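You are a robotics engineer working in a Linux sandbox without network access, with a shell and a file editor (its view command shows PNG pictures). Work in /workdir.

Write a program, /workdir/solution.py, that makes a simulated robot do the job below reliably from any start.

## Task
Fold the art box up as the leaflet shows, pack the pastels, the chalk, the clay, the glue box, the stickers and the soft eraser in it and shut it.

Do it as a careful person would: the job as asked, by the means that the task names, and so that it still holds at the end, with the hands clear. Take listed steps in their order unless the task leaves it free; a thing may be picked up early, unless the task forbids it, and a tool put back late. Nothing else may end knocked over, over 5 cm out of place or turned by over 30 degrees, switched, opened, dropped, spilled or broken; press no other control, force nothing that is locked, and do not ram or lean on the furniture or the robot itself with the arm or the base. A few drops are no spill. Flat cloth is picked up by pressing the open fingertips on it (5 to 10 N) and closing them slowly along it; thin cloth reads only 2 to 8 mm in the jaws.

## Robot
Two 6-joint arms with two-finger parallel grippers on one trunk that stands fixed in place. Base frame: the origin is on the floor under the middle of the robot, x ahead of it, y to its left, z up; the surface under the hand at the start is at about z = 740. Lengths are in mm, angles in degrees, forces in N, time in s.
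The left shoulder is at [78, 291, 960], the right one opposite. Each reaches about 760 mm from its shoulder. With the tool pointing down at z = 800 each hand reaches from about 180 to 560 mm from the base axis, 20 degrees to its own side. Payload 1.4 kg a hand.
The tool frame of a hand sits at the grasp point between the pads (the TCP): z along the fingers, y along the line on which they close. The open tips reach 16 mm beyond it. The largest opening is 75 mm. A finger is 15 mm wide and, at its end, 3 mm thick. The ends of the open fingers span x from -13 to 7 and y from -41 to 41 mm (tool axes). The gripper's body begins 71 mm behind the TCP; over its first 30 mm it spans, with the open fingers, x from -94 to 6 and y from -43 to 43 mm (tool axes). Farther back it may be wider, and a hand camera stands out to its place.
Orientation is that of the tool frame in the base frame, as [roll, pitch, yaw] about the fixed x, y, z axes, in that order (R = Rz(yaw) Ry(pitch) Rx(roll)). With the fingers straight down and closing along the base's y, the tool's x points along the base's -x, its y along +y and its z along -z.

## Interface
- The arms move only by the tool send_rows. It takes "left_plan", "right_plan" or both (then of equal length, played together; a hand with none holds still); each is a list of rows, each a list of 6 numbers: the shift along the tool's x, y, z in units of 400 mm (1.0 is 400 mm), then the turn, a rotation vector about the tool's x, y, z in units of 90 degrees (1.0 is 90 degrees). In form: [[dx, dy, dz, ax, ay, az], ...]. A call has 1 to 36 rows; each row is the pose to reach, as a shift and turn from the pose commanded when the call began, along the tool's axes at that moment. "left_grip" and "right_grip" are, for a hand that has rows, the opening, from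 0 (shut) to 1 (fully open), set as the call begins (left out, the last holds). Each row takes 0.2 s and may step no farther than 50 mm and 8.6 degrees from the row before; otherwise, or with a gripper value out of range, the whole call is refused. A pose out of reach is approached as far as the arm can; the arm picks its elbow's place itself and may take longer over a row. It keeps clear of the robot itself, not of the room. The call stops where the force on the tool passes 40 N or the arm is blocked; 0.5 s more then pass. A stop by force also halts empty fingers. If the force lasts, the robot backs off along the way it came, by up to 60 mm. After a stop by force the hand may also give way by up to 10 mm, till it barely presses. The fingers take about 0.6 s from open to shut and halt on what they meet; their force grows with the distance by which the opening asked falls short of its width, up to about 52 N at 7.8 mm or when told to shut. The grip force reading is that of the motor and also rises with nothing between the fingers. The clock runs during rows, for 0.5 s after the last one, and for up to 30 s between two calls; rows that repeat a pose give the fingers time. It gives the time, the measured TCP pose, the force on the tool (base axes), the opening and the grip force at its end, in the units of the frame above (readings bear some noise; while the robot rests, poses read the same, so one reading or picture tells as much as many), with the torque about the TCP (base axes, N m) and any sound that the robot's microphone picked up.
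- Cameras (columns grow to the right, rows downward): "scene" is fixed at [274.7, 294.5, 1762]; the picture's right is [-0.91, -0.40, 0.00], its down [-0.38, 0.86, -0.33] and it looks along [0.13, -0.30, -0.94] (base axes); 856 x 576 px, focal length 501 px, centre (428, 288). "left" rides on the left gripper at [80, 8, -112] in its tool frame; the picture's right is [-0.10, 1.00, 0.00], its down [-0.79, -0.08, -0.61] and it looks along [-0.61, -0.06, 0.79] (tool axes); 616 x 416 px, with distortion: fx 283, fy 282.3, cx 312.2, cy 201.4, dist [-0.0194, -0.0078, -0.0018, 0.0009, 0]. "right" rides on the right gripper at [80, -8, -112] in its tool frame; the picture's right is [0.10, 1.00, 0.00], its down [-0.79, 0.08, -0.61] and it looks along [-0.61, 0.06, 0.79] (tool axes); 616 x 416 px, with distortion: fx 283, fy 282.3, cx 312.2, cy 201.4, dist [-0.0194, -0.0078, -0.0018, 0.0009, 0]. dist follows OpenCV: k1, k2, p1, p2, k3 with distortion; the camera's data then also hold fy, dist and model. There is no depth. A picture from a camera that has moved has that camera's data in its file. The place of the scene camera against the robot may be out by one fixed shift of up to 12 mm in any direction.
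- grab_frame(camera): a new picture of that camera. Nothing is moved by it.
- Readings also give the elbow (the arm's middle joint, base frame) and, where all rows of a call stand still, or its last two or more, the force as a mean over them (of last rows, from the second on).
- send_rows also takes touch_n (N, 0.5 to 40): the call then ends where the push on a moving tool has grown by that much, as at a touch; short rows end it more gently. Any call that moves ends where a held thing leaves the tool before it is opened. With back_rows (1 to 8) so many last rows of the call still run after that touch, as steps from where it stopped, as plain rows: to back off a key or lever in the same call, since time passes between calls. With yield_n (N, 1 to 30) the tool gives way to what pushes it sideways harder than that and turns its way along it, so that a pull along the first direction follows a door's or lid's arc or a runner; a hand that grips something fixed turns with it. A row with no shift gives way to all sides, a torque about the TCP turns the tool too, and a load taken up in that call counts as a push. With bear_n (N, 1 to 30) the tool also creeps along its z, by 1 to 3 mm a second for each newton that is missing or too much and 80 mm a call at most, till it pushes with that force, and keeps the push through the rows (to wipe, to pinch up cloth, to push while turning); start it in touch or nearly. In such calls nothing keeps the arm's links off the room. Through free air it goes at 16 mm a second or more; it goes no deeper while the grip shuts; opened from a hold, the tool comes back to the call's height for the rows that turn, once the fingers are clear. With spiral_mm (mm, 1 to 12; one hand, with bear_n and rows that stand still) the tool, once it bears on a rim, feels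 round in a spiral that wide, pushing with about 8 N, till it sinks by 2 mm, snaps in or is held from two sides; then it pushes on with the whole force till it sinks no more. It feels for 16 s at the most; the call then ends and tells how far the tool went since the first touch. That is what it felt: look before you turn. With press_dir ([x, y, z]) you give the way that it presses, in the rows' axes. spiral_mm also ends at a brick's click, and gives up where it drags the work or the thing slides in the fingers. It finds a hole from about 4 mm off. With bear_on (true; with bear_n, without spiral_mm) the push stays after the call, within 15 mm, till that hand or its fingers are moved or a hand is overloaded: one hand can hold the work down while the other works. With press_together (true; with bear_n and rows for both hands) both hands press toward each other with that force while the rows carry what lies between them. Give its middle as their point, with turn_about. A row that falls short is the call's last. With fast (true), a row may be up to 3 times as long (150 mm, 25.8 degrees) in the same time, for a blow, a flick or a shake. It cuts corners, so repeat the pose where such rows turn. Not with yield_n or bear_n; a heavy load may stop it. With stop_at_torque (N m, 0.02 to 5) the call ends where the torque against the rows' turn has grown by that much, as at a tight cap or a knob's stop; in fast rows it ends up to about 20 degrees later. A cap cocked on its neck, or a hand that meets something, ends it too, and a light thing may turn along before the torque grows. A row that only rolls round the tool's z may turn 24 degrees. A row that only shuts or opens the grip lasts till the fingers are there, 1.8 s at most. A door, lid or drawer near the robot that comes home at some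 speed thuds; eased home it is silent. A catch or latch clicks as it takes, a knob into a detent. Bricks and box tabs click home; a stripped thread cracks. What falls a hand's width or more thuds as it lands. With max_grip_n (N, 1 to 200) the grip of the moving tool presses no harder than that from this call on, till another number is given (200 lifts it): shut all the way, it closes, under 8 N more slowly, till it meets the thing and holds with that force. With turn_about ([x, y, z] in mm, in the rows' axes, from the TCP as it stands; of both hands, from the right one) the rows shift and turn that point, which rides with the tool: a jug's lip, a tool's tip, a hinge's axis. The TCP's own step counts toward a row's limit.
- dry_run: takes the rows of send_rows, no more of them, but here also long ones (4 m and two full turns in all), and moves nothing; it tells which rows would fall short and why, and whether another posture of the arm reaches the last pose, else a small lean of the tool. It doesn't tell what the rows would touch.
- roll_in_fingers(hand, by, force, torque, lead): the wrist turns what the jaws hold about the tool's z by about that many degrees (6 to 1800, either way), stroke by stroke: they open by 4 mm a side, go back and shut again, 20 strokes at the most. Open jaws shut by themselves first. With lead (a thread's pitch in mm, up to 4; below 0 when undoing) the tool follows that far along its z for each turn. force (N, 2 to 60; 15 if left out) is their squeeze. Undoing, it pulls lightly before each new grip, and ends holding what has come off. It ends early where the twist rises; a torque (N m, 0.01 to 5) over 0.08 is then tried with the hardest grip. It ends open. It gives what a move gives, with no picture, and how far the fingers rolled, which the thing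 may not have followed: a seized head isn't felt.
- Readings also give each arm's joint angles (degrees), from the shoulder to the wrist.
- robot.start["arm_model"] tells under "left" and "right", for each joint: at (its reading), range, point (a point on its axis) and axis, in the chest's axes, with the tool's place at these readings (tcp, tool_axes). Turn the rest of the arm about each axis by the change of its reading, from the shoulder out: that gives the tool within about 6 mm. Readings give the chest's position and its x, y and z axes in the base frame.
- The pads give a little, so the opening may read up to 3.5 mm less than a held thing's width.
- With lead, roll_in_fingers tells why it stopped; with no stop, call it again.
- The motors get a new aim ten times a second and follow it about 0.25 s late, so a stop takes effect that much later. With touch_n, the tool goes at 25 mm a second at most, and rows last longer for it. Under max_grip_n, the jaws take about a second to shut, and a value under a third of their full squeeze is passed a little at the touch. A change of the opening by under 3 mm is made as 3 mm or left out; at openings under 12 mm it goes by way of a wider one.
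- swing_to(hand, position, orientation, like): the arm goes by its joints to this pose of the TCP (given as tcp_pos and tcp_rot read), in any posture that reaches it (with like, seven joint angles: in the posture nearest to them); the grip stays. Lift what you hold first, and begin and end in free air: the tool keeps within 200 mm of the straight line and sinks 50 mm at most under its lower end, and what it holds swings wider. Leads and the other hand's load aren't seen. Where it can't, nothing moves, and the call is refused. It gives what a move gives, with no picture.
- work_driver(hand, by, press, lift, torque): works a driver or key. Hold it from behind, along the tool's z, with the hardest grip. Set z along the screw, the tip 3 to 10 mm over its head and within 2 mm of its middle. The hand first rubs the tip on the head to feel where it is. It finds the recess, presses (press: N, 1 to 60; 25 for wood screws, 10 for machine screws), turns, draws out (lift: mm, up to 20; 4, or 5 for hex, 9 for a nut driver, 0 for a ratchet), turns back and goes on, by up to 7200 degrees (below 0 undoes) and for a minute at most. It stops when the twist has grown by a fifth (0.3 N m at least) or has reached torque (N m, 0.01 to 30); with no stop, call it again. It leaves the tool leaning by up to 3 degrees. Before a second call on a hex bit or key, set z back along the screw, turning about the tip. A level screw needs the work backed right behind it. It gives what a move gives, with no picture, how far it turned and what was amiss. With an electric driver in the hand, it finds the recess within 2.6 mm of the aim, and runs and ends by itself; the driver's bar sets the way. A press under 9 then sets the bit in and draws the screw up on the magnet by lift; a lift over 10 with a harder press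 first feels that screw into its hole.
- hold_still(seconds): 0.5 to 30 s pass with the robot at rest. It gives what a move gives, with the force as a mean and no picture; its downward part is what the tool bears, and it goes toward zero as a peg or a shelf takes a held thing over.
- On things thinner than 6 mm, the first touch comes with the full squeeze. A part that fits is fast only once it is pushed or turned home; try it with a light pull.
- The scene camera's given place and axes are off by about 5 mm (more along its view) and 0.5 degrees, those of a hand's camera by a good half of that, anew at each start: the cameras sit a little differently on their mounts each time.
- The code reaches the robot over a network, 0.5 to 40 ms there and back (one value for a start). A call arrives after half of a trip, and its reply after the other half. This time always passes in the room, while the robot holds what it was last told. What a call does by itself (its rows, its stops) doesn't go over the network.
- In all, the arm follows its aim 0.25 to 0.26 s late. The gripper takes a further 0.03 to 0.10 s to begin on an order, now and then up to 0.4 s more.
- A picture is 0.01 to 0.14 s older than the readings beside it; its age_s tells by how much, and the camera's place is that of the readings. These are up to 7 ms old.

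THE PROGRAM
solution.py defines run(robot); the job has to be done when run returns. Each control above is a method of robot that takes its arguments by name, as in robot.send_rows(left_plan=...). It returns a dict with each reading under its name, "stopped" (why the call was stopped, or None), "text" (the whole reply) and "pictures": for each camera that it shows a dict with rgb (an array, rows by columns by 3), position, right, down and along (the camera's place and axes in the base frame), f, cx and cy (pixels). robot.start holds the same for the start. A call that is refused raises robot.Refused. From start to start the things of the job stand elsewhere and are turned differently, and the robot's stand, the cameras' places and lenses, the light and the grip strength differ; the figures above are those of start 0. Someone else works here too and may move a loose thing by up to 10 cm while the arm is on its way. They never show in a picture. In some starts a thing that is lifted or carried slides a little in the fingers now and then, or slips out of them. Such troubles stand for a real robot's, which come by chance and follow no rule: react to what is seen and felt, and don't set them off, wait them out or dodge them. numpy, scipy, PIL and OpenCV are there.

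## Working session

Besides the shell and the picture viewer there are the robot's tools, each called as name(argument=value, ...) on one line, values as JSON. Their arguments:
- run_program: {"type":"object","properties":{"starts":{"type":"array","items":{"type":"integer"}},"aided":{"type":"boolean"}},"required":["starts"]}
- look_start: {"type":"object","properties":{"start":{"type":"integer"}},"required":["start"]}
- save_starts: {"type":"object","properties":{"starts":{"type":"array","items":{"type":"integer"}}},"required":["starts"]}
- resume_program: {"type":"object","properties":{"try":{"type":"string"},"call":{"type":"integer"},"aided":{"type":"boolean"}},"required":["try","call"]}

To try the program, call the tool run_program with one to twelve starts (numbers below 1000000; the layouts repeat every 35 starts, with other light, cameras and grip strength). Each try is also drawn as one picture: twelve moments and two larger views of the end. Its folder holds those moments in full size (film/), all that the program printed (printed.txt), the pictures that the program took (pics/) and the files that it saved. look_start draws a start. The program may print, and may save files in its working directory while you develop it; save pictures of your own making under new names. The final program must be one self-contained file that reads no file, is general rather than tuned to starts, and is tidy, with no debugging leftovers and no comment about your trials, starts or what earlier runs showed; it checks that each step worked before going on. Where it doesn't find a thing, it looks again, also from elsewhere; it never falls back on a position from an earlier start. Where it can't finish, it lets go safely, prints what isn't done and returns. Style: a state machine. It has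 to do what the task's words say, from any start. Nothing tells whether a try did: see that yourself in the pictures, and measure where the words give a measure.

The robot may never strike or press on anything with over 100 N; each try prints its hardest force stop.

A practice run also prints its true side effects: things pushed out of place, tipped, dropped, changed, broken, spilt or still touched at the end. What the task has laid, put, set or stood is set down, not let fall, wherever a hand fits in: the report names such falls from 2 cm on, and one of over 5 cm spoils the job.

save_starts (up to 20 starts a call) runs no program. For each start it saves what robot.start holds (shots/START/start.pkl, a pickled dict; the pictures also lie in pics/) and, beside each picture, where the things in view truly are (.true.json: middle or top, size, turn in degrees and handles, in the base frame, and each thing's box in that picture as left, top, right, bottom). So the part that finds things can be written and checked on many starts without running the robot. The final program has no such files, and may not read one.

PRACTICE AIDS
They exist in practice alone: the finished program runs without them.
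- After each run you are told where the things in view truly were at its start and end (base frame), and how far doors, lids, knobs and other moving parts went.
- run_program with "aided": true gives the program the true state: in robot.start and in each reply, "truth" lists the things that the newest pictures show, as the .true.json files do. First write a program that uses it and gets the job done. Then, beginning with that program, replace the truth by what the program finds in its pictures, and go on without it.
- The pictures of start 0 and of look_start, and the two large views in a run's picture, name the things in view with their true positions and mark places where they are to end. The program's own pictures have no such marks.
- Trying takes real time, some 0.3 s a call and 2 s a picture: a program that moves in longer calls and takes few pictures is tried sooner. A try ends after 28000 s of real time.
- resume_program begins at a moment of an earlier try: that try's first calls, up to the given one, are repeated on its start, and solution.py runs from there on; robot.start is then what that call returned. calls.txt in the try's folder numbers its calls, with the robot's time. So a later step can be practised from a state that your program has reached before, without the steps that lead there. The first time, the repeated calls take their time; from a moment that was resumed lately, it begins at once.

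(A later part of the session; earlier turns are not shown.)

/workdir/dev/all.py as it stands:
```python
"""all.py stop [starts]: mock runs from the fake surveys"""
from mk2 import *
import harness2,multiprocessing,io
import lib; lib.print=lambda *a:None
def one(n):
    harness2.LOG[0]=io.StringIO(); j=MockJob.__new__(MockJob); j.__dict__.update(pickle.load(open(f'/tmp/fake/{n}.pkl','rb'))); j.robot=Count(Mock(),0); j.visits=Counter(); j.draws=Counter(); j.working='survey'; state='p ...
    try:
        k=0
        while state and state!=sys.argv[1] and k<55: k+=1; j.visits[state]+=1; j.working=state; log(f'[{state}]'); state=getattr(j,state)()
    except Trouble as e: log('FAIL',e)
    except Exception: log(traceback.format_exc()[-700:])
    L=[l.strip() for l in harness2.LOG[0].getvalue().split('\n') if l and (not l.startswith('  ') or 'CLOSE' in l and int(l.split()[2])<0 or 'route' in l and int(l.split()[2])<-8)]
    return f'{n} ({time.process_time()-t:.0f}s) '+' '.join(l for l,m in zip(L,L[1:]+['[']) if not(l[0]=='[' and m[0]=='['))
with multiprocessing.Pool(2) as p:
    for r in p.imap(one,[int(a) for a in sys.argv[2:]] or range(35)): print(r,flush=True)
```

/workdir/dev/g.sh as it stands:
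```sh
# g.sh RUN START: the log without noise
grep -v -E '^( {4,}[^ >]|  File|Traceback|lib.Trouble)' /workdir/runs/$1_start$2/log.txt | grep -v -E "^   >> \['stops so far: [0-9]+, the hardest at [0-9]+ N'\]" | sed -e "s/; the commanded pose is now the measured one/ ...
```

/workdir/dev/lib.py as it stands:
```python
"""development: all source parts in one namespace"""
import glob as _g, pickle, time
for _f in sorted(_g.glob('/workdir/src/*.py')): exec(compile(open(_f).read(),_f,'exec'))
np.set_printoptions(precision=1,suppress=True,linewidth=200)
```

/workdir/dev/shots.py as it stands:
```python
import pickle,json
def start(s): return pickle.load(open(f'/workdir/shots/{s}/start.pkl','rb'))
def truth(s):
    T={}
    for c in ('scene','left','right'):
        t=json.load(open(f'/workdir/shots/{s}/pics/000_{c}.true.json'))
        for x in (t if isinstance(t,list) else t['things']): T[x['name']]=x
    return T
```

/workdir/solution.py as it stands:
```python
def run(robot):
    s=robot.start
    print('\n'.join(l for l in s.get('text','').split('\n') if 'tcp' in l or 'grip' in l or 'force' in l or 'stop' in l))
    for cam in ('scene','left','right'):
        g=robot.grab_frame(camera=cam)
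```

```bash
cd /workdir; cat src/j_work.py
```

```text
# ---------------------------------------------------------------- working on the box

class Worker(Lookout):
    """Plans and does the single moves on the box."""
    hold = None  # the right hand's pose in the box's frame while it holds the front wall
    pressing = False  # whether the left hand holds the floor down
    locked = False  # whether the front wall is locked

    def follow(self, arm, path, opening=None, **options):
        """Moves through steps that are given in the box's frame."""
        self.go({arm: steps(path, self.box.floor)}, {} if opening is None else {arm: opening}, **options)

    def follow_both(self, left_path, right_path, openings=(), **options):
        self.go({self.left: steps(left_path, self.box.floor), self.right: steps(right_path, self.box.floor)}, openings, **options)

    def approach(self, arm, path, opening):
        self.travel(arm, self.box.floor @ steps(path)[0].pose, opening)

    def lift_off(self, arm, height=60):
        self.go({arm: [up(arm.pose, 5), up(arm.pose, height)]})

    def hold_down(self, arm, path, opening):
        self.approach(arm, path, opening)
        self.follow(arm, path[1], wait=1)
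        self.follow(arm, path[2:], stride=5, wait=1)

    def hook(self, arm, path):
        self.approach(arm, path, HOOK_OPENING)
        self.follow(arm, path[1], wait=1)
        self.follow(arm, path[2:4], stride=5, wait=1)
        self.follow(arm, path[4:6], stride=5, wait=1)
        self.follow(arm, path[6:], stride=8, turn=5)

    def settle(self, arm, T):
        """Goes to a pose close by and makes up for the arm's friction; gives the shift that this took."""
        self.go({arm: T}, stride=10, wait=1)
        miss = (T[:3, 3] - arm.pose[:3, 3]) * [1, 1, 0]
        if np.linalg.norm(miss) > 1.5:
            self.go({arm: pose(miss) @ T}, wait=1)
        return pose(miss)

    def drag(self, paths, checks=()):
        """Draws something along the table under the shut fingers of one hand or both.

        It ends early if at one of the steps in checks the fingers have come off.
        """
        for arm in filter(paths.get, (self.right, self.left)):
            self.grip(arm, 0, 1)
            self.travel(arm, paths[arm][0].pose)
            paths[arm] = steps(paths[arm], self.settle(arm, paths[arm][1].pose))
        self.go({arm: path[2] for arm, path in paths.items()}, stride=5, wait=1)
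        [self.rep('poked', arm) for arm in paths]
        for first, last in zip((3, *checks), (*checks, None)):
            if all(arm.pose[2, 3] > arm.goal[2, 3] - 12 for arm in paths):
                self.go({arm: path[first:last] for arm, path in paths.items()}, stride=10, turn=3, wait=2)
                [self.rep('drawn', arm) for arm in paths]
        self.go({arm: [up(arm.pose, 3), up(arm.pose, 40)] for arm in paths}, stride=8)

    def drag_margin(self, arm, poses, force):
        """The joints' margins while a hand draws something through some poses, and as it is lifted off."""
        q = arm.pushing(arm.solve(poses)[0], pull_along(poses, force))
        return np.min([slack_of(q) + 4, arm.trunk_room(q) - 16, arm.solve(up(poses, 40))[1] + 4], 0)

    def best_pokes(self, arm, floors, rows):
        """The poses of a hand that stays on one spot of the card, as far as it can, through some places of the box."""
        def flat_under(spot):
            return any(abs(self.box[name][2, 2]) > 0.995 and outside(self.box.corners(name)[:, :2], app(self.box.floor, spot)) < -10
                       for name in NAMES)

        best = -np.inf, []
        for spot, stance in itertools.product(filter(flat_under, itertools.product((0, -65, 65), rows, [CARD / 2])), STANCES):
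            points = np.array([app(floor, spot) for floor in floors])
            poses = pokes(arm, points, *stance)
            margins = np.minimum(self.drag_margin(arm, poses, 12), self.table.depth(points) - 15)
            if margins[0] > 6:
                margins = np.min([margins] + [self.margin(arm, up(poses, height), 0, skip=['partner']) for height in (0, 40)], 0)
            count = (margins > 6).cumprod().sum()
            worth = 30 * count + margins[:count].min(initial=20) + (abs(spot[1]) - abs(spot[0])) / 12 - abs(stance[0]) / 4
            best = max(best, (worth, poses[:count]), key=lambda pair: pair[0])
        return best[1]

    def plan_drag(self, place):
        """The places through which the box can be drawn toward a place, and the hands' poses.

        The box lags behind the fingers, so they go farther than it is to. One hand alone cannot turn it.
        """
        here, front, back, lag = self.box.floor, (-115, -55), (113, 175, 230, 280), 0.8
        for goal, rows in ((place, {self.left: back, self.right: front}), (pose(place[:3, 3], here[:3, :3]), {self.right: front + (55,)})):
            travel = max(np.linalg.norm(app(goal, spot) - app(here, spot)) for spot in ([0, -115, 0], [0, 280, 0]))
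            parts = np.linspace(0, np.clip(230 / (travel + 1), 0.5, 1 / lag), 9)
            poses = {arm: self.best_pokes(arm, [blend(here, goal, part) for part in parts], rows[arm]) for arm in rows}
            count = min(map(len, poses.values())) if len(rows) > 1 else min(len(poses[self.right]), 4)
            if count > 2:
                return [blend(here, goal, lag * part) for part in parts[:count]], {arm: path[:count] for arm, path in poses.items()}
        raise NoWay('the hands cannot draw the box to its place')

    def drag_box(self, floors, poses, force):
        self.drag({arm: drag_path(path, force) for arm, path in poses.items()})
        self.box, self.pressing = self.box.but(floors[-1]), False
        self.look(2.5 * ON_TABLE)

    def hold_floor(self, place):
        """Holds the floor down with the left hand; a box that has strayed from its place is drawn back first."""
        if (gap(self.box.floor, place) > [35, 8]).any():
            self.lift_off(self.left, 70 * self.pressing)
            self.drag_box(*self.plan_drag(place), 10)
            self.rest(self.right)
        if not self.pressing:
            on_top = (opening for opening in (OPEN, 50, 25) if self.table.depth(app(self.box.floor, [-opening / 2 - 4, 84, 0])) > 28)
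            self.hold_down(self.left, FLOOR_PRESS, next(on_top, 0))
            self.pressing = True

    def hold_front(self):
        if self.hold is None:
            self.approach(self.right, up(FRONT_HOLD, 55), 28)
            self.follow(self.right, FRONT_HOLD, wait=1)
            self.grip(self.right, 0, max_grip_n=200)
            self.rep('front', self.right)
            if not 5 < self.right.opening < 14:
                raise Trouble('the front wall is not in the jaws')
            self.hold = FRONT_HOLD
        if self.pressing:
            self.lift_off(self.left, 70)
            self.pressing = False

    def release_front(self):
        if self.hold is not None:
            self.grip(self.right, 30)
            self.lift_off(self.right, 55)
            self.hold = None

    def room_for(self, box, fixed_only=False):
        """The least room round a box."""
        rim = rim_of(box)[::4]
        return min(block.room(rim, 0).min() for block in [TRUNK, self.table] + ([] if fixed_only else self.things()))

    def leeway(self, box):
        """What it is worth that a box leaves room round itself, and over each thing for a hand."""
        rim = rim_of(box)[::4]
        rooms = [block.room(rim * [1, 1, 0] + [0, 0, block.pose[2, 3]], 0).min() for block in self.things()]
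        return min(self.room_for(box), 40) / 5 + sum(min(room - 60, 0) / 4 for room in rooms)

    def places(self, wanted=None):
        """The places (worth, pose) for the box: the nearer to the wanted place or to where it is, the better.

        At a wanted place it is let go, so the table has to reach under its back wall, where the lid weighs on it.
        """
        here = self.box.floor
        if self.hold is None:
            shifts = range(0, 29, 7) if self.pressing else [0]
            return [(-5 * bool(shift) - shift / 8, pose([shift, 0, 0]) @ here) for shift in shifts]
        grid = itertools.product(range(345, 521, 25), range(-180, 96, 25), range(-38, 46, 8))
        places = [T for T in itertools.starmap(on_table, grid) if self.table.depth(T[:3, 3]) > 70]
        if wanted is None:
            return [(0, here)] + [(-3 - gap(here, T) @ [0.02, 0.1], T) for T in places]
        return [(self.leeway(self.box.but(T)) - gap(wanted, T) @ [0.1, 0.25] + min(self.table.depth(app(T, [0, 100, 0])) - 35, 0), T)
                for T in [here] + places]

    def best_way(self, arm, ways, places=None):
        """The best of some ways to do a step: (worth, place for the box, way), or None."""
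        partner, options, best = self.other(arm), [], None
        costs, spots = map(np.array, zip(*places or [(0, self.box.floor)]))

        @functools.cache
        def free(k):
            boxes = (self.box.but(blend(self.box.floor, spots[k], part)) for part in (1, 0.7, 0.35))
            return k == 0 or min(self.room_for(box, fixed_only=self.pressing) for box in boxes) > 12

        for way in ways:
            if self.hold is not None and way.partner is None:
                way = way._replace(partner=[box.floor @ self.hold for box in way.states])
            slack = arm.solve(spots[:, None] @ poses_of(way.path))[1].min(1)
            if way.partner:
                slack = np.minimum(slack, partner.solve(spots[:, None] @ np.array(way.partner))[1].min(1))
            options += [(way.worth + costs[k], min(slack[k], 12), k, way) for k in np.flatnonzero(slack > 2)]
        options = (option for option in sorted(options, key=lambda option: -option[0] - option[1]) if free(option[2]))
        for worth, margin, k, way in itertools.islice(options, 1500):
            least = max(2, best[0] - worth) if best else 2
            if best and margin <= least:
                break
            postures = arm.solve(spots[k] @ poses_of(way.path))[0]
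            others = partner.solve(spots[k] @ np.array(way.partner))[0] if way.partner else [None] * len(postures)
            for box, q, opening, other in list(zip(way.states, postures, way.openings, others))[::-1]:
                box = box.but(spots[k] @ box.floor)
                margin = min(margin, self.room(arm, q, opening, box, other, PANELS))
                if other is not None and margin > least:
                    margin = min(margin, self.room(partner, other, 20, touching=PANELS, skip=[*PANELS, 'partner']))
                if self.hold is not None and margin > least:
                    margin = min(margin, self.room_for(box))
                if margin <= least:
                    break
            else:
                best = worth + margin, spots[k], way
        return best

    def choose(self, arm, ways, wanted=None):
        """Chooses one of some ways to do a step and a place for the box, and takes the box there."""
        for _ in range(4):
            best = self.best_way(arm, ways, self.places(wanted))
            if best is None:
                break
            _, place, way = best
            self.log('plan', round(best[0]), *[(place[:2, 3].round(), round(yaw_of(place)))] * int(gap(place, self.box.floor).max() > 0.1))
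            if gap(place, self.box.floor).max() < 0.1:
                return way
            if not self.pressing:
                self.present(place)
                return way
            self.nudge(place)
            if self.best_way(arm, [way]):
                return way
        raise NoWay(f'the {arm.name} hand cannot reach its work')

    def nudge(self, place):
        """Pushes the box a little way by its far side, with the hand that holds it down."""
        left, clear = self.left, FLOOR_PRESS[1].pose
        at_side = pose([96 - left.opening / 2, 0, 0]) @ clear
        self.follow(left, [clear, at_side], stride=10)
        self.settle(left, place @ at_side)
        self.go({left: place @ clear}, stride=10)
        self.box = self.box.but(place)
        self.look()
        self.follow(left, FLOOR_PRESS[1:], stride=5, wait=1)

    def present(self, place):
        """Slides the box to a place by its front wall, its back raised off the table."""
        lift = 12 if self.box.angles['back'] < 15 else 3
        self.travel(self.left, pose([330, 380, 960], FRONT_GRIP))
        self.go({self.right: [floor @ self.hold for floor in (tilted(self.box.floor, lift), tilted(place, lift), place)]},
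                turn=5, wait=1)
        self.box = self.box.but(place)
        self.look(back=(-5, 60))

    def slip_over(self, arm, grip):
        self.travel(arm, grip @ pose([0, 0, -FOLD_ENTRY]), FOLD_OPENING)
        self.go({arm: grip}, wait=1)

    def fold(self, arm, panel, ways, dwell=0):
        """Grips a panel, takes the box through the states of one of the ways, and lets go.

        A crease that is folded right over is held there for dwell rows, so that it springs back less.
        """
        way = self.choose(arm, ways)
        grip = inv(way.states[1][panel]) @ way.path[1].pose
        states = [box.but(self.box.floor @ box.floor) for box in way.states[1:-1]]
        if gap(states[0].floor, self.box.floor)[1] > 5:
            self.go({self.right: states[0].floor @ self.hold}, turn=4, wait=1)
            self.box = self.box.but(states[0].floor)
            self.look(IN_HAND, back=(-20, 10))

        def both(states):
            paths = {arm: [box[panel] @ grip for box in states]}
            return paths if self.hold is None else {**paths, self.right: [box.floor @ self.hold for box in states]}

        self.slip_over(arm, self.box[panel] @ grip)
        self.go(both(states[:1]), {arm: 0}, wait=3, max_grip_n=200)
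        self.rep('grip', arm)
        if arm.opening < 1:
            raise Trouble(f'the {panel.replace("_", " ")} is not in the jaws')
        self.go(both(states[1:13]), wait=1 + dwell * (states[12].angles[panel] > 135))
        self.rep('bent', arm)
        self.go(both(states[13:]), wait=1)
        self.box = states[-1]
        self.grip(arm, 12, 2)
        self.grip(arm, 25, 1)
        self.go({arm: arm.goal @ pose([0, 0, -FOLD_ENTRY])})

    def sweep(self, arm, way):
        self.approach(arm, way.path, way.openings[0])
        self.follow(arm, way.path[1], wait=1)
        for opening, stage in itertools.groupby(zip(way.openings[2:], way.path[2:]), key=lambda pair: pair[0]):
            self.follow(arm, [step for _, step in stage], opening, stride=10, wait=0 if opening else 2, max_grip_n=200)
            self.rep(f'swept {opening}', arm)


# ---------------------------------------------------------------- moving things

GRIP_FORCE, DRAW_FORCE, OVER_WALLS = 12, 9, 62
Load = namedtuple('Load', 'name pose size')  # what a hand carries, with its pose in the tool frame


class Mover(Worker):
    """Picks things up and sets them down."""

    def __init__(self, robot):
        super().__init__(robot)
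        self.draws = Counter()  # how often each thing has been drawn

    def thing_margin(self, arm, poses, opening, name):
        """The margins of a hand that works on a thing while the other one rests."""
        partner = self.other(arm)
        return self.margin(arm, poses, opening, other=partner.solve(REST[partner.side])[0], touching=['floor'], skip=[name])

    def plan_move(self, name, targets, block=None):
        """The best arm, grasp and target (worth, pose) for moving a thing; None if there is none."""
        if not targets:
            return None
        block, best = block or self.blocks[name], (-np.inf, None)
        choices, (worths, goals) = grasps(block.size), map(np.array, zip(*targets))
        for arm in (self.left, self.right):
            def margins(poses, openings, height):
                return np.minimum(np.min([self.thing_margin(arm, up(poses, h), openings, name) for h in (0, height / 2, height)], 0), 8)

            picks = margins(block.pose @ np.array([g.pose for g in choices]), [min(g.width + 26, OPEN) for g in choices], 40)
            for grasp, margin in sorted(zip(choices, picks), key=lambda pair: -pair[0].worth - pair[1]):
                if margin > 2 and grasp.worth + margin + worths.max() + 8 > best[0]:
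                    puts = margins(goals @ grasp.held, grasp.width + 8, OVER_WALLS)
                    scores = np.where(puts > 0, grasp.worth + margin + worths + puts, -np.inf)
                    best = max(best, (scores.max(), (arm, grasp, goals[scores.argmax()])), key=lambda pair: pair[0])
        return best[1]

    def can_lift(self, name):
        return self.plan_move(name, [(0, self.blocks[name].pose)]) is not None

    def slides(self, name):
        """The free ways (worth, shifts, arm) along which one of the arms might draw a thing over the table."""
        others = [other.room for key, other in self.blocks.items() if key != name] + [functools.partial(self.box.room, skip=['floor'])]
        outline = self.blocks[name].outline()
        crowding = min([room(outline, 0).min() for room in others] + [self.table.depth(outline).min() - 10])
        for turn, length in itertools.product(range(0, 360, 15), (25, 60, 100, 140, 180)):
            shifts = np.linspace(0, length, 7)[:, None] * Rz(turn)[:, 0]
            swept = outline + shifts[1:, None]
            rooms = np.min([room(swept, 0) for room in others] + [self.table.depth(swept) - 10], (0, 2))
            steady = min(*handle_on(self.blocks[name], shifts[-1])[1], 12)
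            for arm in (self.left, self.right):
                awkward = stretch(arm, swept[-1].mean(0)) / 12 + max(stretch(arm, outline.mean(0)) - 250, 0) / 6
                if rooms.min() > min(10, crowding - 1):
                    yield min(rooms[-1], 40) / 3 + min(rooms.min(), 25) / 3 + 1.5 * steady - awkward - length / 50, shifts, arm

    def plan_draw(self, name, targets, tries):
        """The best way (arm, the thing at its end, the hand's poses) to draw a thing to where it can be picked up.

        The more tries there have been, the more it is left to chance, so that one that failed is not made over again.
        """
        block, fallback, random = self.blocks[name], None, np.random.default_rng(tries)

        def awkward(block):
            return min(stretch(arm, block.pose[:3, 3]) for arm in (self.left, self.right))

        def strain(stance):
            return np.abs(stance) @ [0.17, 0.03, 0.03] + 8 * (abs(stance[0]) > 45)

        @functools.cache
        def stances(arm):
            toward = unit((arm.kin.base - block.pose[:3, 3]) * [1, 1, 0])
            points = np.outer((-12, 0, 12), toward) + up(block.pose, block.size[2] / 2)[:3, 3]
            margins = self.thing_margin(arm, np.array([pokes(arm, points, *stance) for stance in ALL_STANCES]), 0, name).max(1)
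            worths = {stance: min(margin, 20) - strain(stance) for stance, margin in zip(ALL_STANCES, margins) if margin > 0}
            return sorted(worths, key=worths.get)[-25:]

        def ways(arm, shifts):
            toward = unit((arm.kin.base - block.pose[:3, 3]) * [1, 1, 0]) @ block.pose[:3, :2]
            middle, spare = handle_on(block, shifts[-1])
            offsets = [np.clip(part * toward, np.minimum(11 - spare, 0), np.maximum(spare - 11, 0)) for part in (0, 30, -30)]
            for offset, stance in itertools.product(offsets, stances(arm)):
                poses = pokes(arm, app(block.pose, [*middle + offset, block.size[2] / 2]) + shifts, *stance)
                margin = arm.solve(poses)[1].min() > 3 and min(self.drag_margin(arm, poses, DRAW_FORCE).min(), 15)
                margin = margin > 3 and min(self.thing_margin(arm, poses, 0, name).min(), margin)
                if margin > 3:
                    yield margin - strain(stance) - np.linalg.norm(offset) / 4, poses

        for _, shifts, arm in sorted(self.slides(name), key=lambda slide: random.normal(0, 0.7 * tries) - slide[0])[:60]:
            _, poses = max(ways(arm, shifts), key=lambda way: way[0], default=(0, None))
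            end = Block(pose(shifts[-1]) @ block.pose, block.size)
            if poses is not None and self.plan_move(name, targets, end):
                return arm, end, poses
            if poses is not None and awkward(end) < awkward(block) - 35:
                fallback = fallback or (arm, end, poses)
        return fallback

    def relays(self, name, targets):
        """Free places (worth, pose) close by, to which a thing can be shifted so as to be taken on to a target."""
        block = self.blocks[name]
        if not self.can_lift(name):
            return []
        spots = [Block(pose([*block.pose[:2, 3] + shift, TABLE + block.size[2] / 2], Rz(yaw)), block.size)
                 for shift in itertools.product(range(-100, 101, 20), repeat=2) for yaw in range(0, 180, 45)]
        spots = [spot for spot in spots if self.table.depth(spot.pose[:3, 3]) > 35
                 and min(other.room(spot.outline(), 0).min() for other in [self.box, *self.things(but=name)]) > 15]
        spots.sort(key=lambda spot: max(stretch(arm, spot.pose[:3, 3]) for arm in (self.left, self.right)))
        return [(0, spot.pose @ pose(R=Rz(yaw))) for spot in spots[:20] if self.plan_move(name, targets, spot) for yaw in (0, 180)]

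    def hover(self, arm, T, opening):
        """Goes to where the hand's camera sees what lies at a grasp, and takes pictures."""
        poses = np.array([T @ pose([0, 0, -back]) for back in range(120, 39, -20)])
        margins = np.minimum(self.margin(arm, poses, opening), 8)
        if margins.max() < 0:
            return []
        self.travel(arm, poses[margins.argmax()], opening)
        return [self.see(arm.camera), self.see(self.scene)]

    def still_there(self, arm, name, T):
        """Looks at a thing from over a pose, and tells whether it and the others lie as they were thought to."""
        before = self.blocks[name]
        self.rest(self.other(arm))
        views = self.hover(arm, T, OPEN)
        self.find_again(name, views)
        block = self.blocks[name] = self.blocks[name].aligned(before)
        self.log('  pick', name, arm.side, gap(block.pose, before.pose))
        others_moved = views and self.notice_moves(views)
        return not others_moved and block.size == before.size and (gap(block.pose, before.pose) < [8, 8]).all()

    def check_neighbours(self, name):
        """Looks closely at the things that may have come to lie next to one."""
        for key, block in list(self.blocks.items()):
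            if key in THINGS and key != name and not self.box.holds(block) and gap(block.pose, self.blocks[name].pose)[0] < 200:
                self.find_again(key, looks=1)

    def draw(self, name, arm, end, poses):
        before = self.blocks[name]
        if self.still_there(arm, name, poses[0]):
            self.drag({arm: drag_path(pose(self.blocks[name].pose[:3, 3] - before.pose[:3, 3]) @ poses, DRAW_FORCE)}, checks=(4, 6))
            self.blocks[name] = end
            self.find_again(name, self.hover(arm, poses[-1], OPEN))
            self.log('  drawn', name, gap(self.blocks[name].aligned(end).pose, end.pose))

    def grasp(self, name, arm, grasp):
        """Tries to pick a thing up, and tells whether it is in the hand."""
        if not self.still_there(arm, name, self.blocks[name].pose @ grasp.pose):
            return False
        T = self.blocks[name].pose @ grasp.pose
        self.travel(arm, up(T, 32), min(grasp.width + 26, OPEN))
        self.settle(arm, T)
        self.rep('at ' + name, arm)
        down = arm.pose[2, 3] < T[2, 3] + 7
        if down:
            self.grip(arm, 0, 6, max_grip_n=GRIP_FORCE)
        if down and abs(arm.opening - grasp.width + 1.5) < 5:
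            arm.load = Load(name, inv(grasp.held), self.blocks.pop(name).size)
        else:
            self.grip(arm, min(grasp.width + 26, OPEN))
        self.go({arm: [up(T, 15), up(T, 40)]}, stride=10)
        self.rep('lifted', arm)
        if not down:
            self.check_neighbours(name)
        return arm.load is not None

    def riders(self, name):
        """The things that lie on a thing."""
        block = self.blocks[name]
        return [key for key, other in self.blocks.items() if key in THINGS and other.bottom() > block.bottom() + 6
                and block.room(other.outline() * [1, 1, 0] + [0, 0, block.top()], 0).min() < 1]

    def bring_nearer(self, name, targets):
        """Shifts or draws a thing toward where it can be taken to a target; False if there is no way to."""
        relays = self.relays(name, targets)
        if self.plan_move(name, relays):
            return self.move_thing(name, relays)
        plan = self.plan_draw(name, targets, self.draws[name])
        if plan is not None:
            self.log('draw', name, self.blocks[name].pose[:2, 3].round(), plan[1].pose[:2, 3].round())
            self.draws[name] += 1
            self.draw(name, *plan)
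        return plan is not None

    def pick(self, name, targets):
        """Picks a thing up, freeing it and bringing it nearer if need be. Gives arm, grasp and target, or None."""
        for rider in self.riders(name):
            self.park(rider, [self.box])
        for _ in range(8):
            plan = self.plan_move(name, targets)
            if plan is None and not self.bring_nearer(name, targets):
                return None
            if plan is not None and self.grasp(name, *plan[:2]):
                return plan
        raise Trouble(f'the hand does not get hold of the {name}')

    def move_thing(self, name, targets):
        """Takes a thing to one of the targets and looks where it lies; False if there is no way to."""
        plan = self.pick(name, targets)
        if plan is None:
            return False
        arm, grasp, target = plan
        T, size = target @ grasp.held, arm.load.size
        self.travel(arm, up(T, OVER_WALLS))
        self.settle(arm, up(T, 12))
        self.go({arm: Step(pose((T[:3, 3] - arm.pose[:3, 3]) * [0.5, 0.5, 0]) @ T, (0, 0, -2))}, stride=4, wait=1)
        self.rep('put', arm)
        self.grip(arm, grasp.width + 8)
        arm.load, self.blocks[name] = None, Block(target, size)
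        self.go({arm: [up(T, 20), up(T, OVER_WALLS)]}, stride=12)
        self.find_again(name, looks=1)
        self.log('  put', name, gap(self.blocks[name].aligned(Block(target, size)).pose, target))
        return True

    def free_spots(self, name, boxes):
        """The best places (worth, pose) for a thing, clear of these boxes: on the table, or else on another thing."""
        block, found = self.blocks[name], []
        radius, height = np.hypot(*block.size[:2]) / 2, block.size[2] / 2
        spots = np.array(list(itertools.product(range(130, 631, 20), range(-700, 701, 20), [TABLE + height])))
        room = np.min([other.room(spots, radius + 25 * (key == 'table')) for key, other in self.blocks.items() if key != name]
                      + [box.room(spots, radius + 10) for box in boxes] + [self.table.depth(spots) - radius + 5], 0)
        for arm in (self.left, self.right):
            worth = np.minimum(room, 40) / 4 - np.maximum(stretch(arm, spots), 70) / 10 - np.linalg.norm(spots - block.pose[:3, 3], axis=1) / 60
            worth[room <= 20] = -np.inf
            found += [(worth[k], pose(spots[k], Rz(yaw))) for k in np.argsort(-worth)[:25] if room[k] > 20 for yaw in range(0, 360, 90)]
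        for key, base in self.blocks.items():
            if key in THINGS and key != name and base.size[1] >= 30 and base.bottom() < TABLE + 2 and not self.riders(key):
                T = base.pose @ pose([0, 0, base.size[2] / 2 + height])
                if min(box.room(Block(T, block.size).outline() * [1, 1, 0] + [0, 0, TABLE], 0).min() for box in boxes) > 25:
                    found += [(-18 - gap(T, block.pose)[0] / 60, T @ pose(R=Rz(yaw))) for yaw in (0, 180)]
        return found

    def park(self, name, boxes):
        if not self.move_thing(name, self.free_spots(name, boxes)):
            raise Trouble(f'the {name} cannot be moved to a better place')

    def let_go(self, arm):
        """Frees a hand after trouble: what it carries is set down where it is, and it backs away."""
        load, arm.load = arm.load, None
        if load is not None:
            T = arm.pose @ load.pose
            self.blocks[load.name] = Block(pose([*T[:2, 3], TABLE + load.size[2] / 2], Rz(yaw_of(T))), load.size)
            if arm.opening > 20 and 'left the tool' not in str(self.reply['stopped']):
                with contextlib.suppress(Trouble):
                    self.go({arm: up(arm.pose, self.blocks[load.name].pose[2, 3] - T[2, 3])}, touch_n=6)
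        with contextlib.suppress(Trouble):
            self.go({arm: arm.pose}, {arm: min(arm.opening + 20, OPEN)}, wait=3, max_grip_n=200)
        if arm.pose[2, 3] < TABLE + 130:
            ways = np.array([up(arm.pose @ pose([0, 0, -back]), 60 - back) for back in (60, 40, 20, 0)])
            ways = steps(list(ways[np.argsort(-np.minimum(self.margin(arm, ways, arm.opening, touching=()), 10), kind='stable')]))
            try:
                self.go({arm: ways[0]}, stride=12)
            except Trouble:
                for way in ways:
                    with contextlib.suppress(Trouble, self.robot.Refused):
                        self.anchor(arm, arm.command_for(way))
                        break
        return load
```

```bash
cd /workdir/dev; timeout 560 python3 all.py - 8 0 30 2>&1 | tail -20; python3 mk2.py -; cat ../solution.py
```

```text
8 (65s) [plan_work] work [400. -50.] -15 [(400, -50, -15)] {'soft eraser'} ['soft eraser'] 0 CARRY depth 360 222 222 top 80 [drag_blank] drag 9 2 [402. -23.] -7 [drag_blank] drag 9 2 [400. -50.] -15 [hook_side] plan 7 [front_ears] plan 12 [front_ears] plan -22 [front_ears] plan 6 (array([407., -50.]), -15) [back_ears] plan 13 [back_ears] plan 7 (array([345., -55.]), 2) [raise_lid] plan 6 (array([ 445., -130.]), -6) [fold_wings] plan 12 (array([ 470., -130.]), -6) [fold_wings] plan 14 (array([ 470., -130.]), 26) [fold_wings] plan 16 [fold_wings] plan 19 [fold_flap] plan 5 (array([470., -55.]), -6) [set_box] plan 19 (array([370., -30.]), 10) [pack] CARRY depth 260 127 137 top 101 [pack] CARRY depth 436 209 212 top 142 [pack] CARRY depth 306 213 213 top 143 [pack] CARRY depth 225 137 137 top 140 [set_box] plan 19 [pack] CARRY depth 432 325 339 top 98 CARRY depth 339 113 122 top 120 [pack] CARRY depth 164 117 125 top 118 [lower_lid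] plan 12
0 (48s) [plan_work] work [415. -34.] -20 [(415, -34, -20)] {'chalk', 'pastels'} ['pastels', 'chalk'] 30 CARRY depth 242 203 225 top 80 CARRY depth 106 85 85 top 79 [drag_blank] drag 9 2 [415. -34.] -20 [hook_side] plan 7 [front_ears] plan 12 [front_ears] plan -18 [front_ears] plan 12 [back_ears] plan 13 [back_ears] plan 7 (array([395., -30.]), 10) [raise_lid] plan 5 (array([ 470., -105.]), -6) [fold_wings] plan 16 [fold_wings] plan 14 (array([ 470., -105.]), 18) [fold_wings] plan 16 [fold_wings] plan 18 [fold_flap] plan 7 (array([470., -55.]), -6) [set_box] plan 18 (array([395., -30.]), 10) [pack] CARRY depth 225 50 50 top 149 [pack] CARRY depth 85 50 50 top 202 [pack] CARRY depth 65 61 62 top 200 [pack] CARRY depth 87 64 139 top 119 [pack] CARRY depth 95 93 138 top 126 [pack] CARRY depth 341 54 63 top 119 [lower_lid] plan 12
30 (68s) [plan_work] work [415. -50.] -20 [(478, -72, -10), (427, -50, -20)] {'pastels'} ['pastels'] 0 CARRY depth 72 72 95 top 79 [drag_blank] drag 9 2 [478. -72.] -10 [drag_blank] drag 9 2 [427. -50.] -20 [hook_side] plan 7 [front_ears] plan 12 [front_ears] plan -18 [front_ears] plan 12 [back_ears] plan 13 [back_ears] plan 6 (array([395., -30.]), 10) [raise_lid] plan 5 (array([ 470., -105.]), -6) [fold_wings] plan 16 [fold_wings] plan 13 (array([ 470., -105.]), 26) [fold_wings] plan 16 [fold_wings] plan 19 [fold_flap] plan 6 (array([470., -55.]), -6) [set_box] plan 19 (array([370., -30.]), 10) [pack] CARRY depth 95 75 75 top 122 [pack] CARRY depth 165 67 75 top 118 [pack] CARRY depth 426 79 79 top 134 [pack] CARRY depth 77 75 163 top 154 [pack] CARRY depth 362 134 158 top 130 [pack] CARRY depth 218 87 87 top 161 [lower_lid] plan 12
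import sys; sys.path.insert(0,'/workdir/dev')
from harness2 import *
def run(robot): launch(robot,None)
```

resume_program(try="096_start3018", call=187, aided=true)

```text
start 3018: the program ran to its end; ended at 1091 s after 454 calls; force stops 0; side effects: none; picture: runs/102_start3018/film.png
truly, at the start (base frame, mm): art box middle [410.0, -90.0, 741.0], turned 152.0 degrees; pastels middle [650.0, 228.0, 748.0], turned -2.0 degrees; art box inside top [409.0, -92.0, 743.0], turned 152.0 degrees; chalk middle [373.0, 310.0, 750.0], turned -175.0 degrees; clay middle [471.0, 400.0, 749.0], turned -46.0 degrees; glue box middle [653.0, -434.0, 750.0], turned -18.0 degrees; stickers middle [511.0, -399.0, 750.0], turned -99.0 degrees; soft eraser middle [573.0, -313.0, 748.0], turned -29.0 degrees; art box lid flap middle [258.0, -377.0, 741.0], turned to 0.0 degrees (shut 90.0, open 0.0); art box lid middle [306.0, -286.0, 741.0], turned to 0.0 degrees (shut 90.0, open 0.0); art box left lid wing middle [408.0, -344.0, 741.0], turned to 0.0 degrees (shut 90.0, open 0.0); art box right lid wing middle [201.0, -234.0, 741.0], turned to 0.0 degrees (shut 90.0, open 0.0); art box back wall middle [357.0, -190.0, 741.0], turned to -0.0 degrees (shut 90.0, open 0.0); art box left back ear middle [470.0, -250.0, 741.0], turned to 0.0 degrees (shut 90.0, open 0.0); art box right back ear middle [244.0, -130.0, 741.0], turned to 0.0 degrees (shut 90.0, open 0.0)
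truly, at the end (base frame, mm): art box middle [376.0, 35.0, 741.0], turned 170.0 degrees; art box wall top middle [390.0, 118.0, 795.0], turned to 88.7 degrees (shut 90.0, open 0.0); art box front wall middle [391.0, 121.0, 768.0], turned to 89.5 degrees (shut 90.0, open 0.0); art box inner wall middle [390.0, 114.0, 769.0], turned to 90.5 degrees (shut 90.0, open 0.0); art box lid flap middle [389.0, 110.0, 768.0], turned to 85.9 degrees (shut 90.0, open 0.0); art box right side middle [276.0, 53.0, 768.0], turned to 89.7 degrees (shut 90.0, open 0.0); art box right lid wing middle [280.0, 48.0, 771.0], turned to 91.1 degrees (shut 90.0, open 0.0); art box back wall middle [361.0, -51.0, 768.0], turned to 87.7 degrees (shut 90.0, open 0.0); art box lid middle [375.0, 28.0, 792.0], turned to 93.9 degrees (shut 90.0, open 0.0); art box right back ear middle [291.0, -34.0, 768.0], turned to 89.7 degrees (shut 90.0, open 0.0); art box left side middle [477.0, 18.0, 768.0], turned to 89.7 degrees (shut 90.0, open 0.0)
truly, parts that move: art box lid flap turns from 90 (shut) to 0 (open) degrees: 0 at the start, -2.1 to 149.2 on the way, 85.9 at the end; art box lid turns from 90 (shut) to 0 (open) degrees: 0 at the start, -1 to 94.3 on the way, 93.9 at the end; art box left lid wing turns from 90 (shut) to 0 (open) degrees: 0 at the start, -0.2 to 155.8 on the way, 91.4 at the end; art box right lid wing turns from 90 (shut) to 0 (open) degrees: 0 at the start, 0 to 155.1 on the way, 91.1 at the end; art box back wall turns from 90 (shut) to 0 (open) degrees: -0 at the start, -2.1 to 90.5 on the way, 87.7 at the end; art box left back ear turns from 90 (shut) to 0 (open) degrees: 0 at the start, -74.5 to 172 on the way, 90.4 at the end; art box right back ear turns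 from 90 (shut) to 0 (open) degrees: 0 at the start, -78.5 to 172 on the way, 89.7 at the end; art box right front ear turns from 90 (shut) to 0 (open) degrees: -0 at the start, -78.5 to 144.8 on the way, 89.6 at the end
```

```bash
cd /workdir; sh dev/g.sh 102 3018 200 | grep -v "^  " | head -120
```

```text
resume /workdir/runs/096_start3018/k2_front_ears_347.70.pkl 347.7
plan -28 (array([398., -51.]), -24)
SNAP 0 look 0.80 [388. -55.] -24 err [ 0.5 -0.3  0. ] tilt 0 
plan -27 (array([402., -55.]), -24)
SNAP 1 look 0.78 [386. -61.] -23 err [ 1.7 -0.1  0.4] tilt 0 
plan -29 (array([393., -61.]), -23)
SNAP 2 look 0.78 [377. -66.] -23 err [ 2.2 -0.5  0.6] tilt 0 
plan -35 (array([391., -66.]), -23)
SNAP 3 look 0.81 [373. -74.] -22 err [1.4 0.  0.3] tilt 0 
PRINT front_ears: the left hand cannot reach its work
== recover at call 219, 412 s, cpu 5.0
SNAP 4 far_front_ear near_front_ear 0.87 [367. -76.] -22 err [-0.7  0.5 -0.3] tilt 0 ffe=85 nfe=-8/-40
SNAP 5 far_front_ear near_front_ear 0.84 [367. -76.] -22 err [-0.3  0.4 -0.2] tilt 0 ffe=84 nfe=-38
== front_ears at call 228, 427 s, cpu 1.2
SNAP 6 look 0.82 [396. -56.] -21 err [-0.3  1.   0.2] tilt 0 
plan -21
SNAP 7 near_front_ear 0.80 [394. -56.] -21 err [-1.6 -0.2  0.1] tilt 0 nfe=42
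== front_ears at call 258, 479 s, cpu 1.7
plan 5 (array([408., -56.]), -21)
SNAP 8 look 0.80 [402. -62.] -21 err [-0.1 -0.3 -0.1] tilt 0 
SNAP 9 near_front_ear 0.85 [401. -64.] -21 err [-0.7  0.1  0. ] tilt 0 nfe=86
== front_ears at call 279, 525 s, cpu 1.2
== raise_front at call 279, 525 s, cpu 0.0
SNAP 10 front 0.81 [403. -63.] -20 err [-0.8  0.1  0. ] tilt 0 front=41
== roll_front at call 289, 546 s, cpu 0.6
== lock_front at call 298, 560 s, cpu 0.1
== back_ears at call 310, 582 s, cpu 0.1
plan 13
SNAP 11 near_back_ear 0.79 [404. -68.] -19 err [0.8 0.4 0.3] tilt 0 nbe=91 top=90/94 inner=90/87
== back_ears at call 320, 601 s, cpu 0.7
plan 7 (array([345., -80.]), 2)
SNAP 12 back 0.84 [348. -83.] 2 err [0.9 0.3 0.1] tilt 0 top=90/94 inner=90/87 back=0
SNAP 13 far_back_ear 0.80 [350. -87.] 2 err [0.6 0.4 0.2] tilt 0 fbe=91 top=90/94 inner=90/87
== back_ears at call 334, 623 s, cpu 1.1
== raise_lid at call 334, 623 s, cpu 0.0
plan 6 (array([ 420., -130.]), -6)
SNAP 14 back 0.88 [ 423. -133.] -6 err [0.4 0.2 0.2] tilt 0 top=90/93 inner=90/87 back=0
SNAP 15 back 0.86 [ 422. -137.] -5 err  tilt 13 top=89/93 back=-3
SNAP 16 back 0.83 [ 424. -138.] -6 err [-0.2 -0.7  0.1] tilt 0 top=90/93 inner=90/87 back=27?
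== fold_wings at call 355, 653 s, cpu 2.2
plan 12 (array([ 470., -130.]), -6)
SNAP 17 back 0.85 [ 472. -135.] -6 err [ 0.   0.8 -0. ] tilt 0 top=90/93 inner=90/87 back=26
SNAP 18 back near_wing 0.82 [ 473. -137.] -6 err [ 0.2 -0.5 -0. ] tilt 0 top=90/93 inner=90/87 back=27? nw=53
== fold_wings at call 372, 682 s, cpu 6.9
plan 13 (array([ 470., -130.]), 26)
SNAP 19 back 0.86 [ 476. -131.] 26 err [ 0.4 -1.8 -0.3] tilt 1 top=90/93 back=25
SNAP 20 back near_wing 0.80 [ 473. -132.] 25 err [ 1.6 -1.6 -0. ] tilt 0 top=90/93 inner=90/88 back=27? nw=91
== fold_wings at call 390, 730 s, cpu 16.6
plan 14 (array([ 445., -130.]), 42)
SNAP 21 back 0.80 [ 446. -137.] 40 err [ 1.7 -1.4 -0. ] tilt 0 top=90/93 back=25
SNAP 22 back far_wing 0.76 [ 446. -134.] 41 err [ 1.  -2.2  0.1] tilt 0 top=90/93 back=27? fw=94
== fold_wings at call 408, 767 s, cpu 7.1
== fold_flap at call 408, 767 s, cpu 0.0
plan 4 (array([445., -80.]), -6)
SNAP 23 back 0.84 [447. -85.] -6 err [0.3 0.8 0.2] tilt 0 front=92/90 top=90/93 back=26
SNAP 24 back flap 0.81 [449. -85.] -5 err [0.4 0.5 0.2] tilt 0 top=90/93 back=23? flap=78? nw=94/91
== set_box at call 425, 793 s, cpu 3.7
plan 19 (array([370., -30.]), 10)
SNAP 25 back 0.82 [373. -31.] 10 err [-0.6  1.8 -0.1] tilt 0 top=90/93 back=23?
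== pack at call 431, 800 s, cpu 1.5
SNAP 26 look 0.83 [374. -33.] 10 err [-0.4  0.3  0.1] tilt 0 flap=80/77
CARRY depth 265 131 140 top 101
== pack at call 455, 831 s, cpu 1.2
SNAP 27 look 0.86 [374. -33.] 10 err [-0.2  0.1 -0.2] tilt 0 flap=79/77 nw=96/91
CARRY depth 432 213 215 top 122
== pack at call 476, 861 s, cpu 1.1
SNAP 28 look 0.85 [373. -33.] 10 err [-1.1  0.3 -0.2] tilt 0 
CARRY depth 302 211 211 top 143
== pack at call 494, 889 s, cpu 1.3
SNAP 29 look 0.85 [373. -33.] 10 err [-1.2  0.3 -0.1] tilt 0 
CARRY depth 242 141 141 top 111
== pack at call 513, 918 s, cpu 1.1
SNAP 30 look 0.82 [374. -32.] 10 err [-0.3  0.8 -0. ] tilt 0 
== set_box at call 513, 918 s, cpu 0.3
plan 19
== pack at call 522, 928 s, cpu 0.7
SNAP 31 look 0.81 [374. -34.] 10 err [0.1 0.3 0.1] tilt 0 flap=80/76
CARRY depth 437 336 336 top 81
CARRY depth 339 116 126 top 123
== pack at call 557, 980 s, cpu 3.2
SNAP 32 look 0.83 [375. -35.] 10 err [ 0.7 -0.7 -0.1] tilt 0 flap=81/76
CARRY depth 166 125 133 top 118
PRINT pack: an arm was stopped in row 8 (left hand): the held thing left the tool
== recover at call 571, 994 s, cpu 0.6
SNAP 33 look 0.84 [373. -34.] 10 err [-0.6  0.5 -0.2] tilt 0 flap=81/76 nw=97/91
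== pack at call 584, 1006 s, cpu 0.9
SNAP 34 look 0.82 [374. -34.] 10 err [-0.4  0.5  0. ] tilt 0 flap=81/76
CARRY depth 147 115 132 top 123
== pack at call 603, 1029 s, cpu 1.0
SNAP 35 look 0.84 [374. -35.] 10 err [ 0.3 -0.4 -0.1] tilt 0 flap=81/76
== lower_lid at call 603, 1029 s, cpu 0.3
SNAP 36 back 0.75 [374. -37.] 10 err [ 0.  -0.3 -0.2] tilt 0 back=22? flap=81/76
plan 12
SNAP 37 back lid 0.72 [377. -36.] 10 err [2.2 0.6 0.2] tilt 0 back=93/90 lid=61/64 flap=81/76 nw=97/91
== tuck_flap at call 622, 1062 s, cpu 1.4
SNAP 38 lid 0.82 [377. -37.] 10 err [1.8 1.6 0.1] tilt 0 lid=84 flap=100/104 nw=97/91
== press_lid at call 627, 1068 s, cpu 0.5
== check_lid at call 634, 1085 s, cpu 0.0
SNAP 39 back lid 0.87 [375. -38.] 10 err [ 0.1  0.9 -0.1] tilt 0 back=88 lid=92 flap=90/86 nw=97/91
PRINT The box is folded up, packed and shut.
== None at call 640, 1091 s, cpu 1.2
```

```bash
cd /workdir; head -30 runs/102_start3018/log.txt | cut -c1-220; grep -n "FLOOR_PRESS *=" -B3 -A3 src/h_moves.py; cd runs/102_start3018; python3 -c "
from PIL import Image
ims=[Image.open(f'snap_{i:02d}.png') for i in range(4)]
print([i.size for i in ims])
w,h=ims[0].size
o=Image.new('RGB',(w*2,h*2))
for k,i in enumerate(ims): o.paste(i,((k%2)*w,(k//2)*h))
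o.thumbnail((1700,1200)); o.save('/tmp/m.png')"
```

```text
resume /workdir/runs/096_start3018/k2_front_ears_347.70.pkl 347.7
plan -28 (array([398., -51.]), -24)
SNAP 0 look 0.80 [388. -55.] -24 err [ 0.5 -0.3  0. ] tilt 0 
  OFF left [84.9 11.6] call 195 [ 29.1  43.5 100.3  30.4  55.9 -78.8] [ 29.9  50.9 104.1  28.7  63.5 -80.9]
plan -27 (array([402., -55.]), -24)
SNAP 1 look 0.78 [386. -61.] -23 err [ 1.7 -0.1  0.4] tilt 0 
plan -29 (array([393., -61.]), -23)
SNAP 2 look 0.78 [377. -66.] -23 err [ 2.2 -0.5  0.6] tilt 0 
  OFF left [92.4 13.4] call 211 [ 31.6  41.8 103.1  25.5  56.4 -74.7] [ 32.2  49.4 107.2  25.6  64.1 -76.8]
plan -35 (array([391., -66.]), -23)
SNAP 3 look 0.81 [373. -74.] -22 err [1.4 0.  0.3] tilt 0 
PRINT front_ears: the left hand cannot reach its work
== recover at call 219, 412 s, cpu 5.0
SNAP 4 far_front_ear near_front_ear 0.87 [367. -76.] -22 err [-0.7  0.5 -0.3] tilt 0 ffe=85 nfe=-8/-40
SNAP 5 far_front_ear near_front_ear 0.84 [367. -76.] -22 err [-0.3  0.4 -0.2] tilt 0 ffe=84 nfe=-38
  evidence [[60.0, 69.0], [45.0, 70.0]]
== front_ears at call 228, 427 s, cpu 1.2
  poked: l tip [ -9.  278.9   2.7] err [-8.5 -0.2  0.1] [-0.   1.6  0.1] F [-1.1  0.3 11.4] w 0.0
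  poked: r tip [  -0.3 -115.     0.3] err [ 0.7  0.9 -1.1] [ 0.3 -0.1  0. ] F [ 0.8  0.7 10.2] w 0.0
  drawn: l tip [  3.3 319.2   2.7] err [-7.3 -5.5  0. ] [-0.9  1.7 -0.1] F [-1.1 -4.   9.5] w 0.0
  drawn: r tip [ 26.1 -75.5   0.1] err [-4.7 -5.5 -1.2] [-1.   1.  -0.2] F [-3.7 -4.  10.5] w 0.0
SNAP 6 look 0.82 [396. -56.] -21 err [-0.3  1.   0.2] tilt 0 
plan -21
  grip: r tip [-120.4 -119.9   31.1] err [ 1.4  1.4 -2. ] [ 0.1 -0.6 -0.7] F [0.8 2.3 1. ] w 2.0
  bent: r tip [-56.2 -84.7  32.7] err [ 2.9  2.3 -1.2] [ 0.4 -0.5 -0.3] F [ 0.8  1.7 -0.4] w 2.0
SNAP 7 near_front_ear 0.80 [394. -56.] -21 err [-1.6 -0.2  0.1] tilt 0 nfe=42
  evidence [[39.0, 50.0]]
== front_ears at call 258, 479 s, cpu 1.7
plan 5 (array([408., -56.]), -21)
SNAP 8 look 0.80 [402. -62.] -21 err [-0.1 -0.3 -0.1] tilt 0 
205-            for slant in (78, 90, 105) for camera in (1, -1) for lead in (0, 10) for end in ends if end > now + 45]
206-
207-
208:FLOOR_PRESS = press_path(0, 78, aim([0.2, -0.7, -1], [0, 1, 0]), 20)
209-
210-
211-def sweep_way(box, ear, lean, camera):
[(1848, 416), (1848, 416), (1848, 416), (1848, 416)]
```

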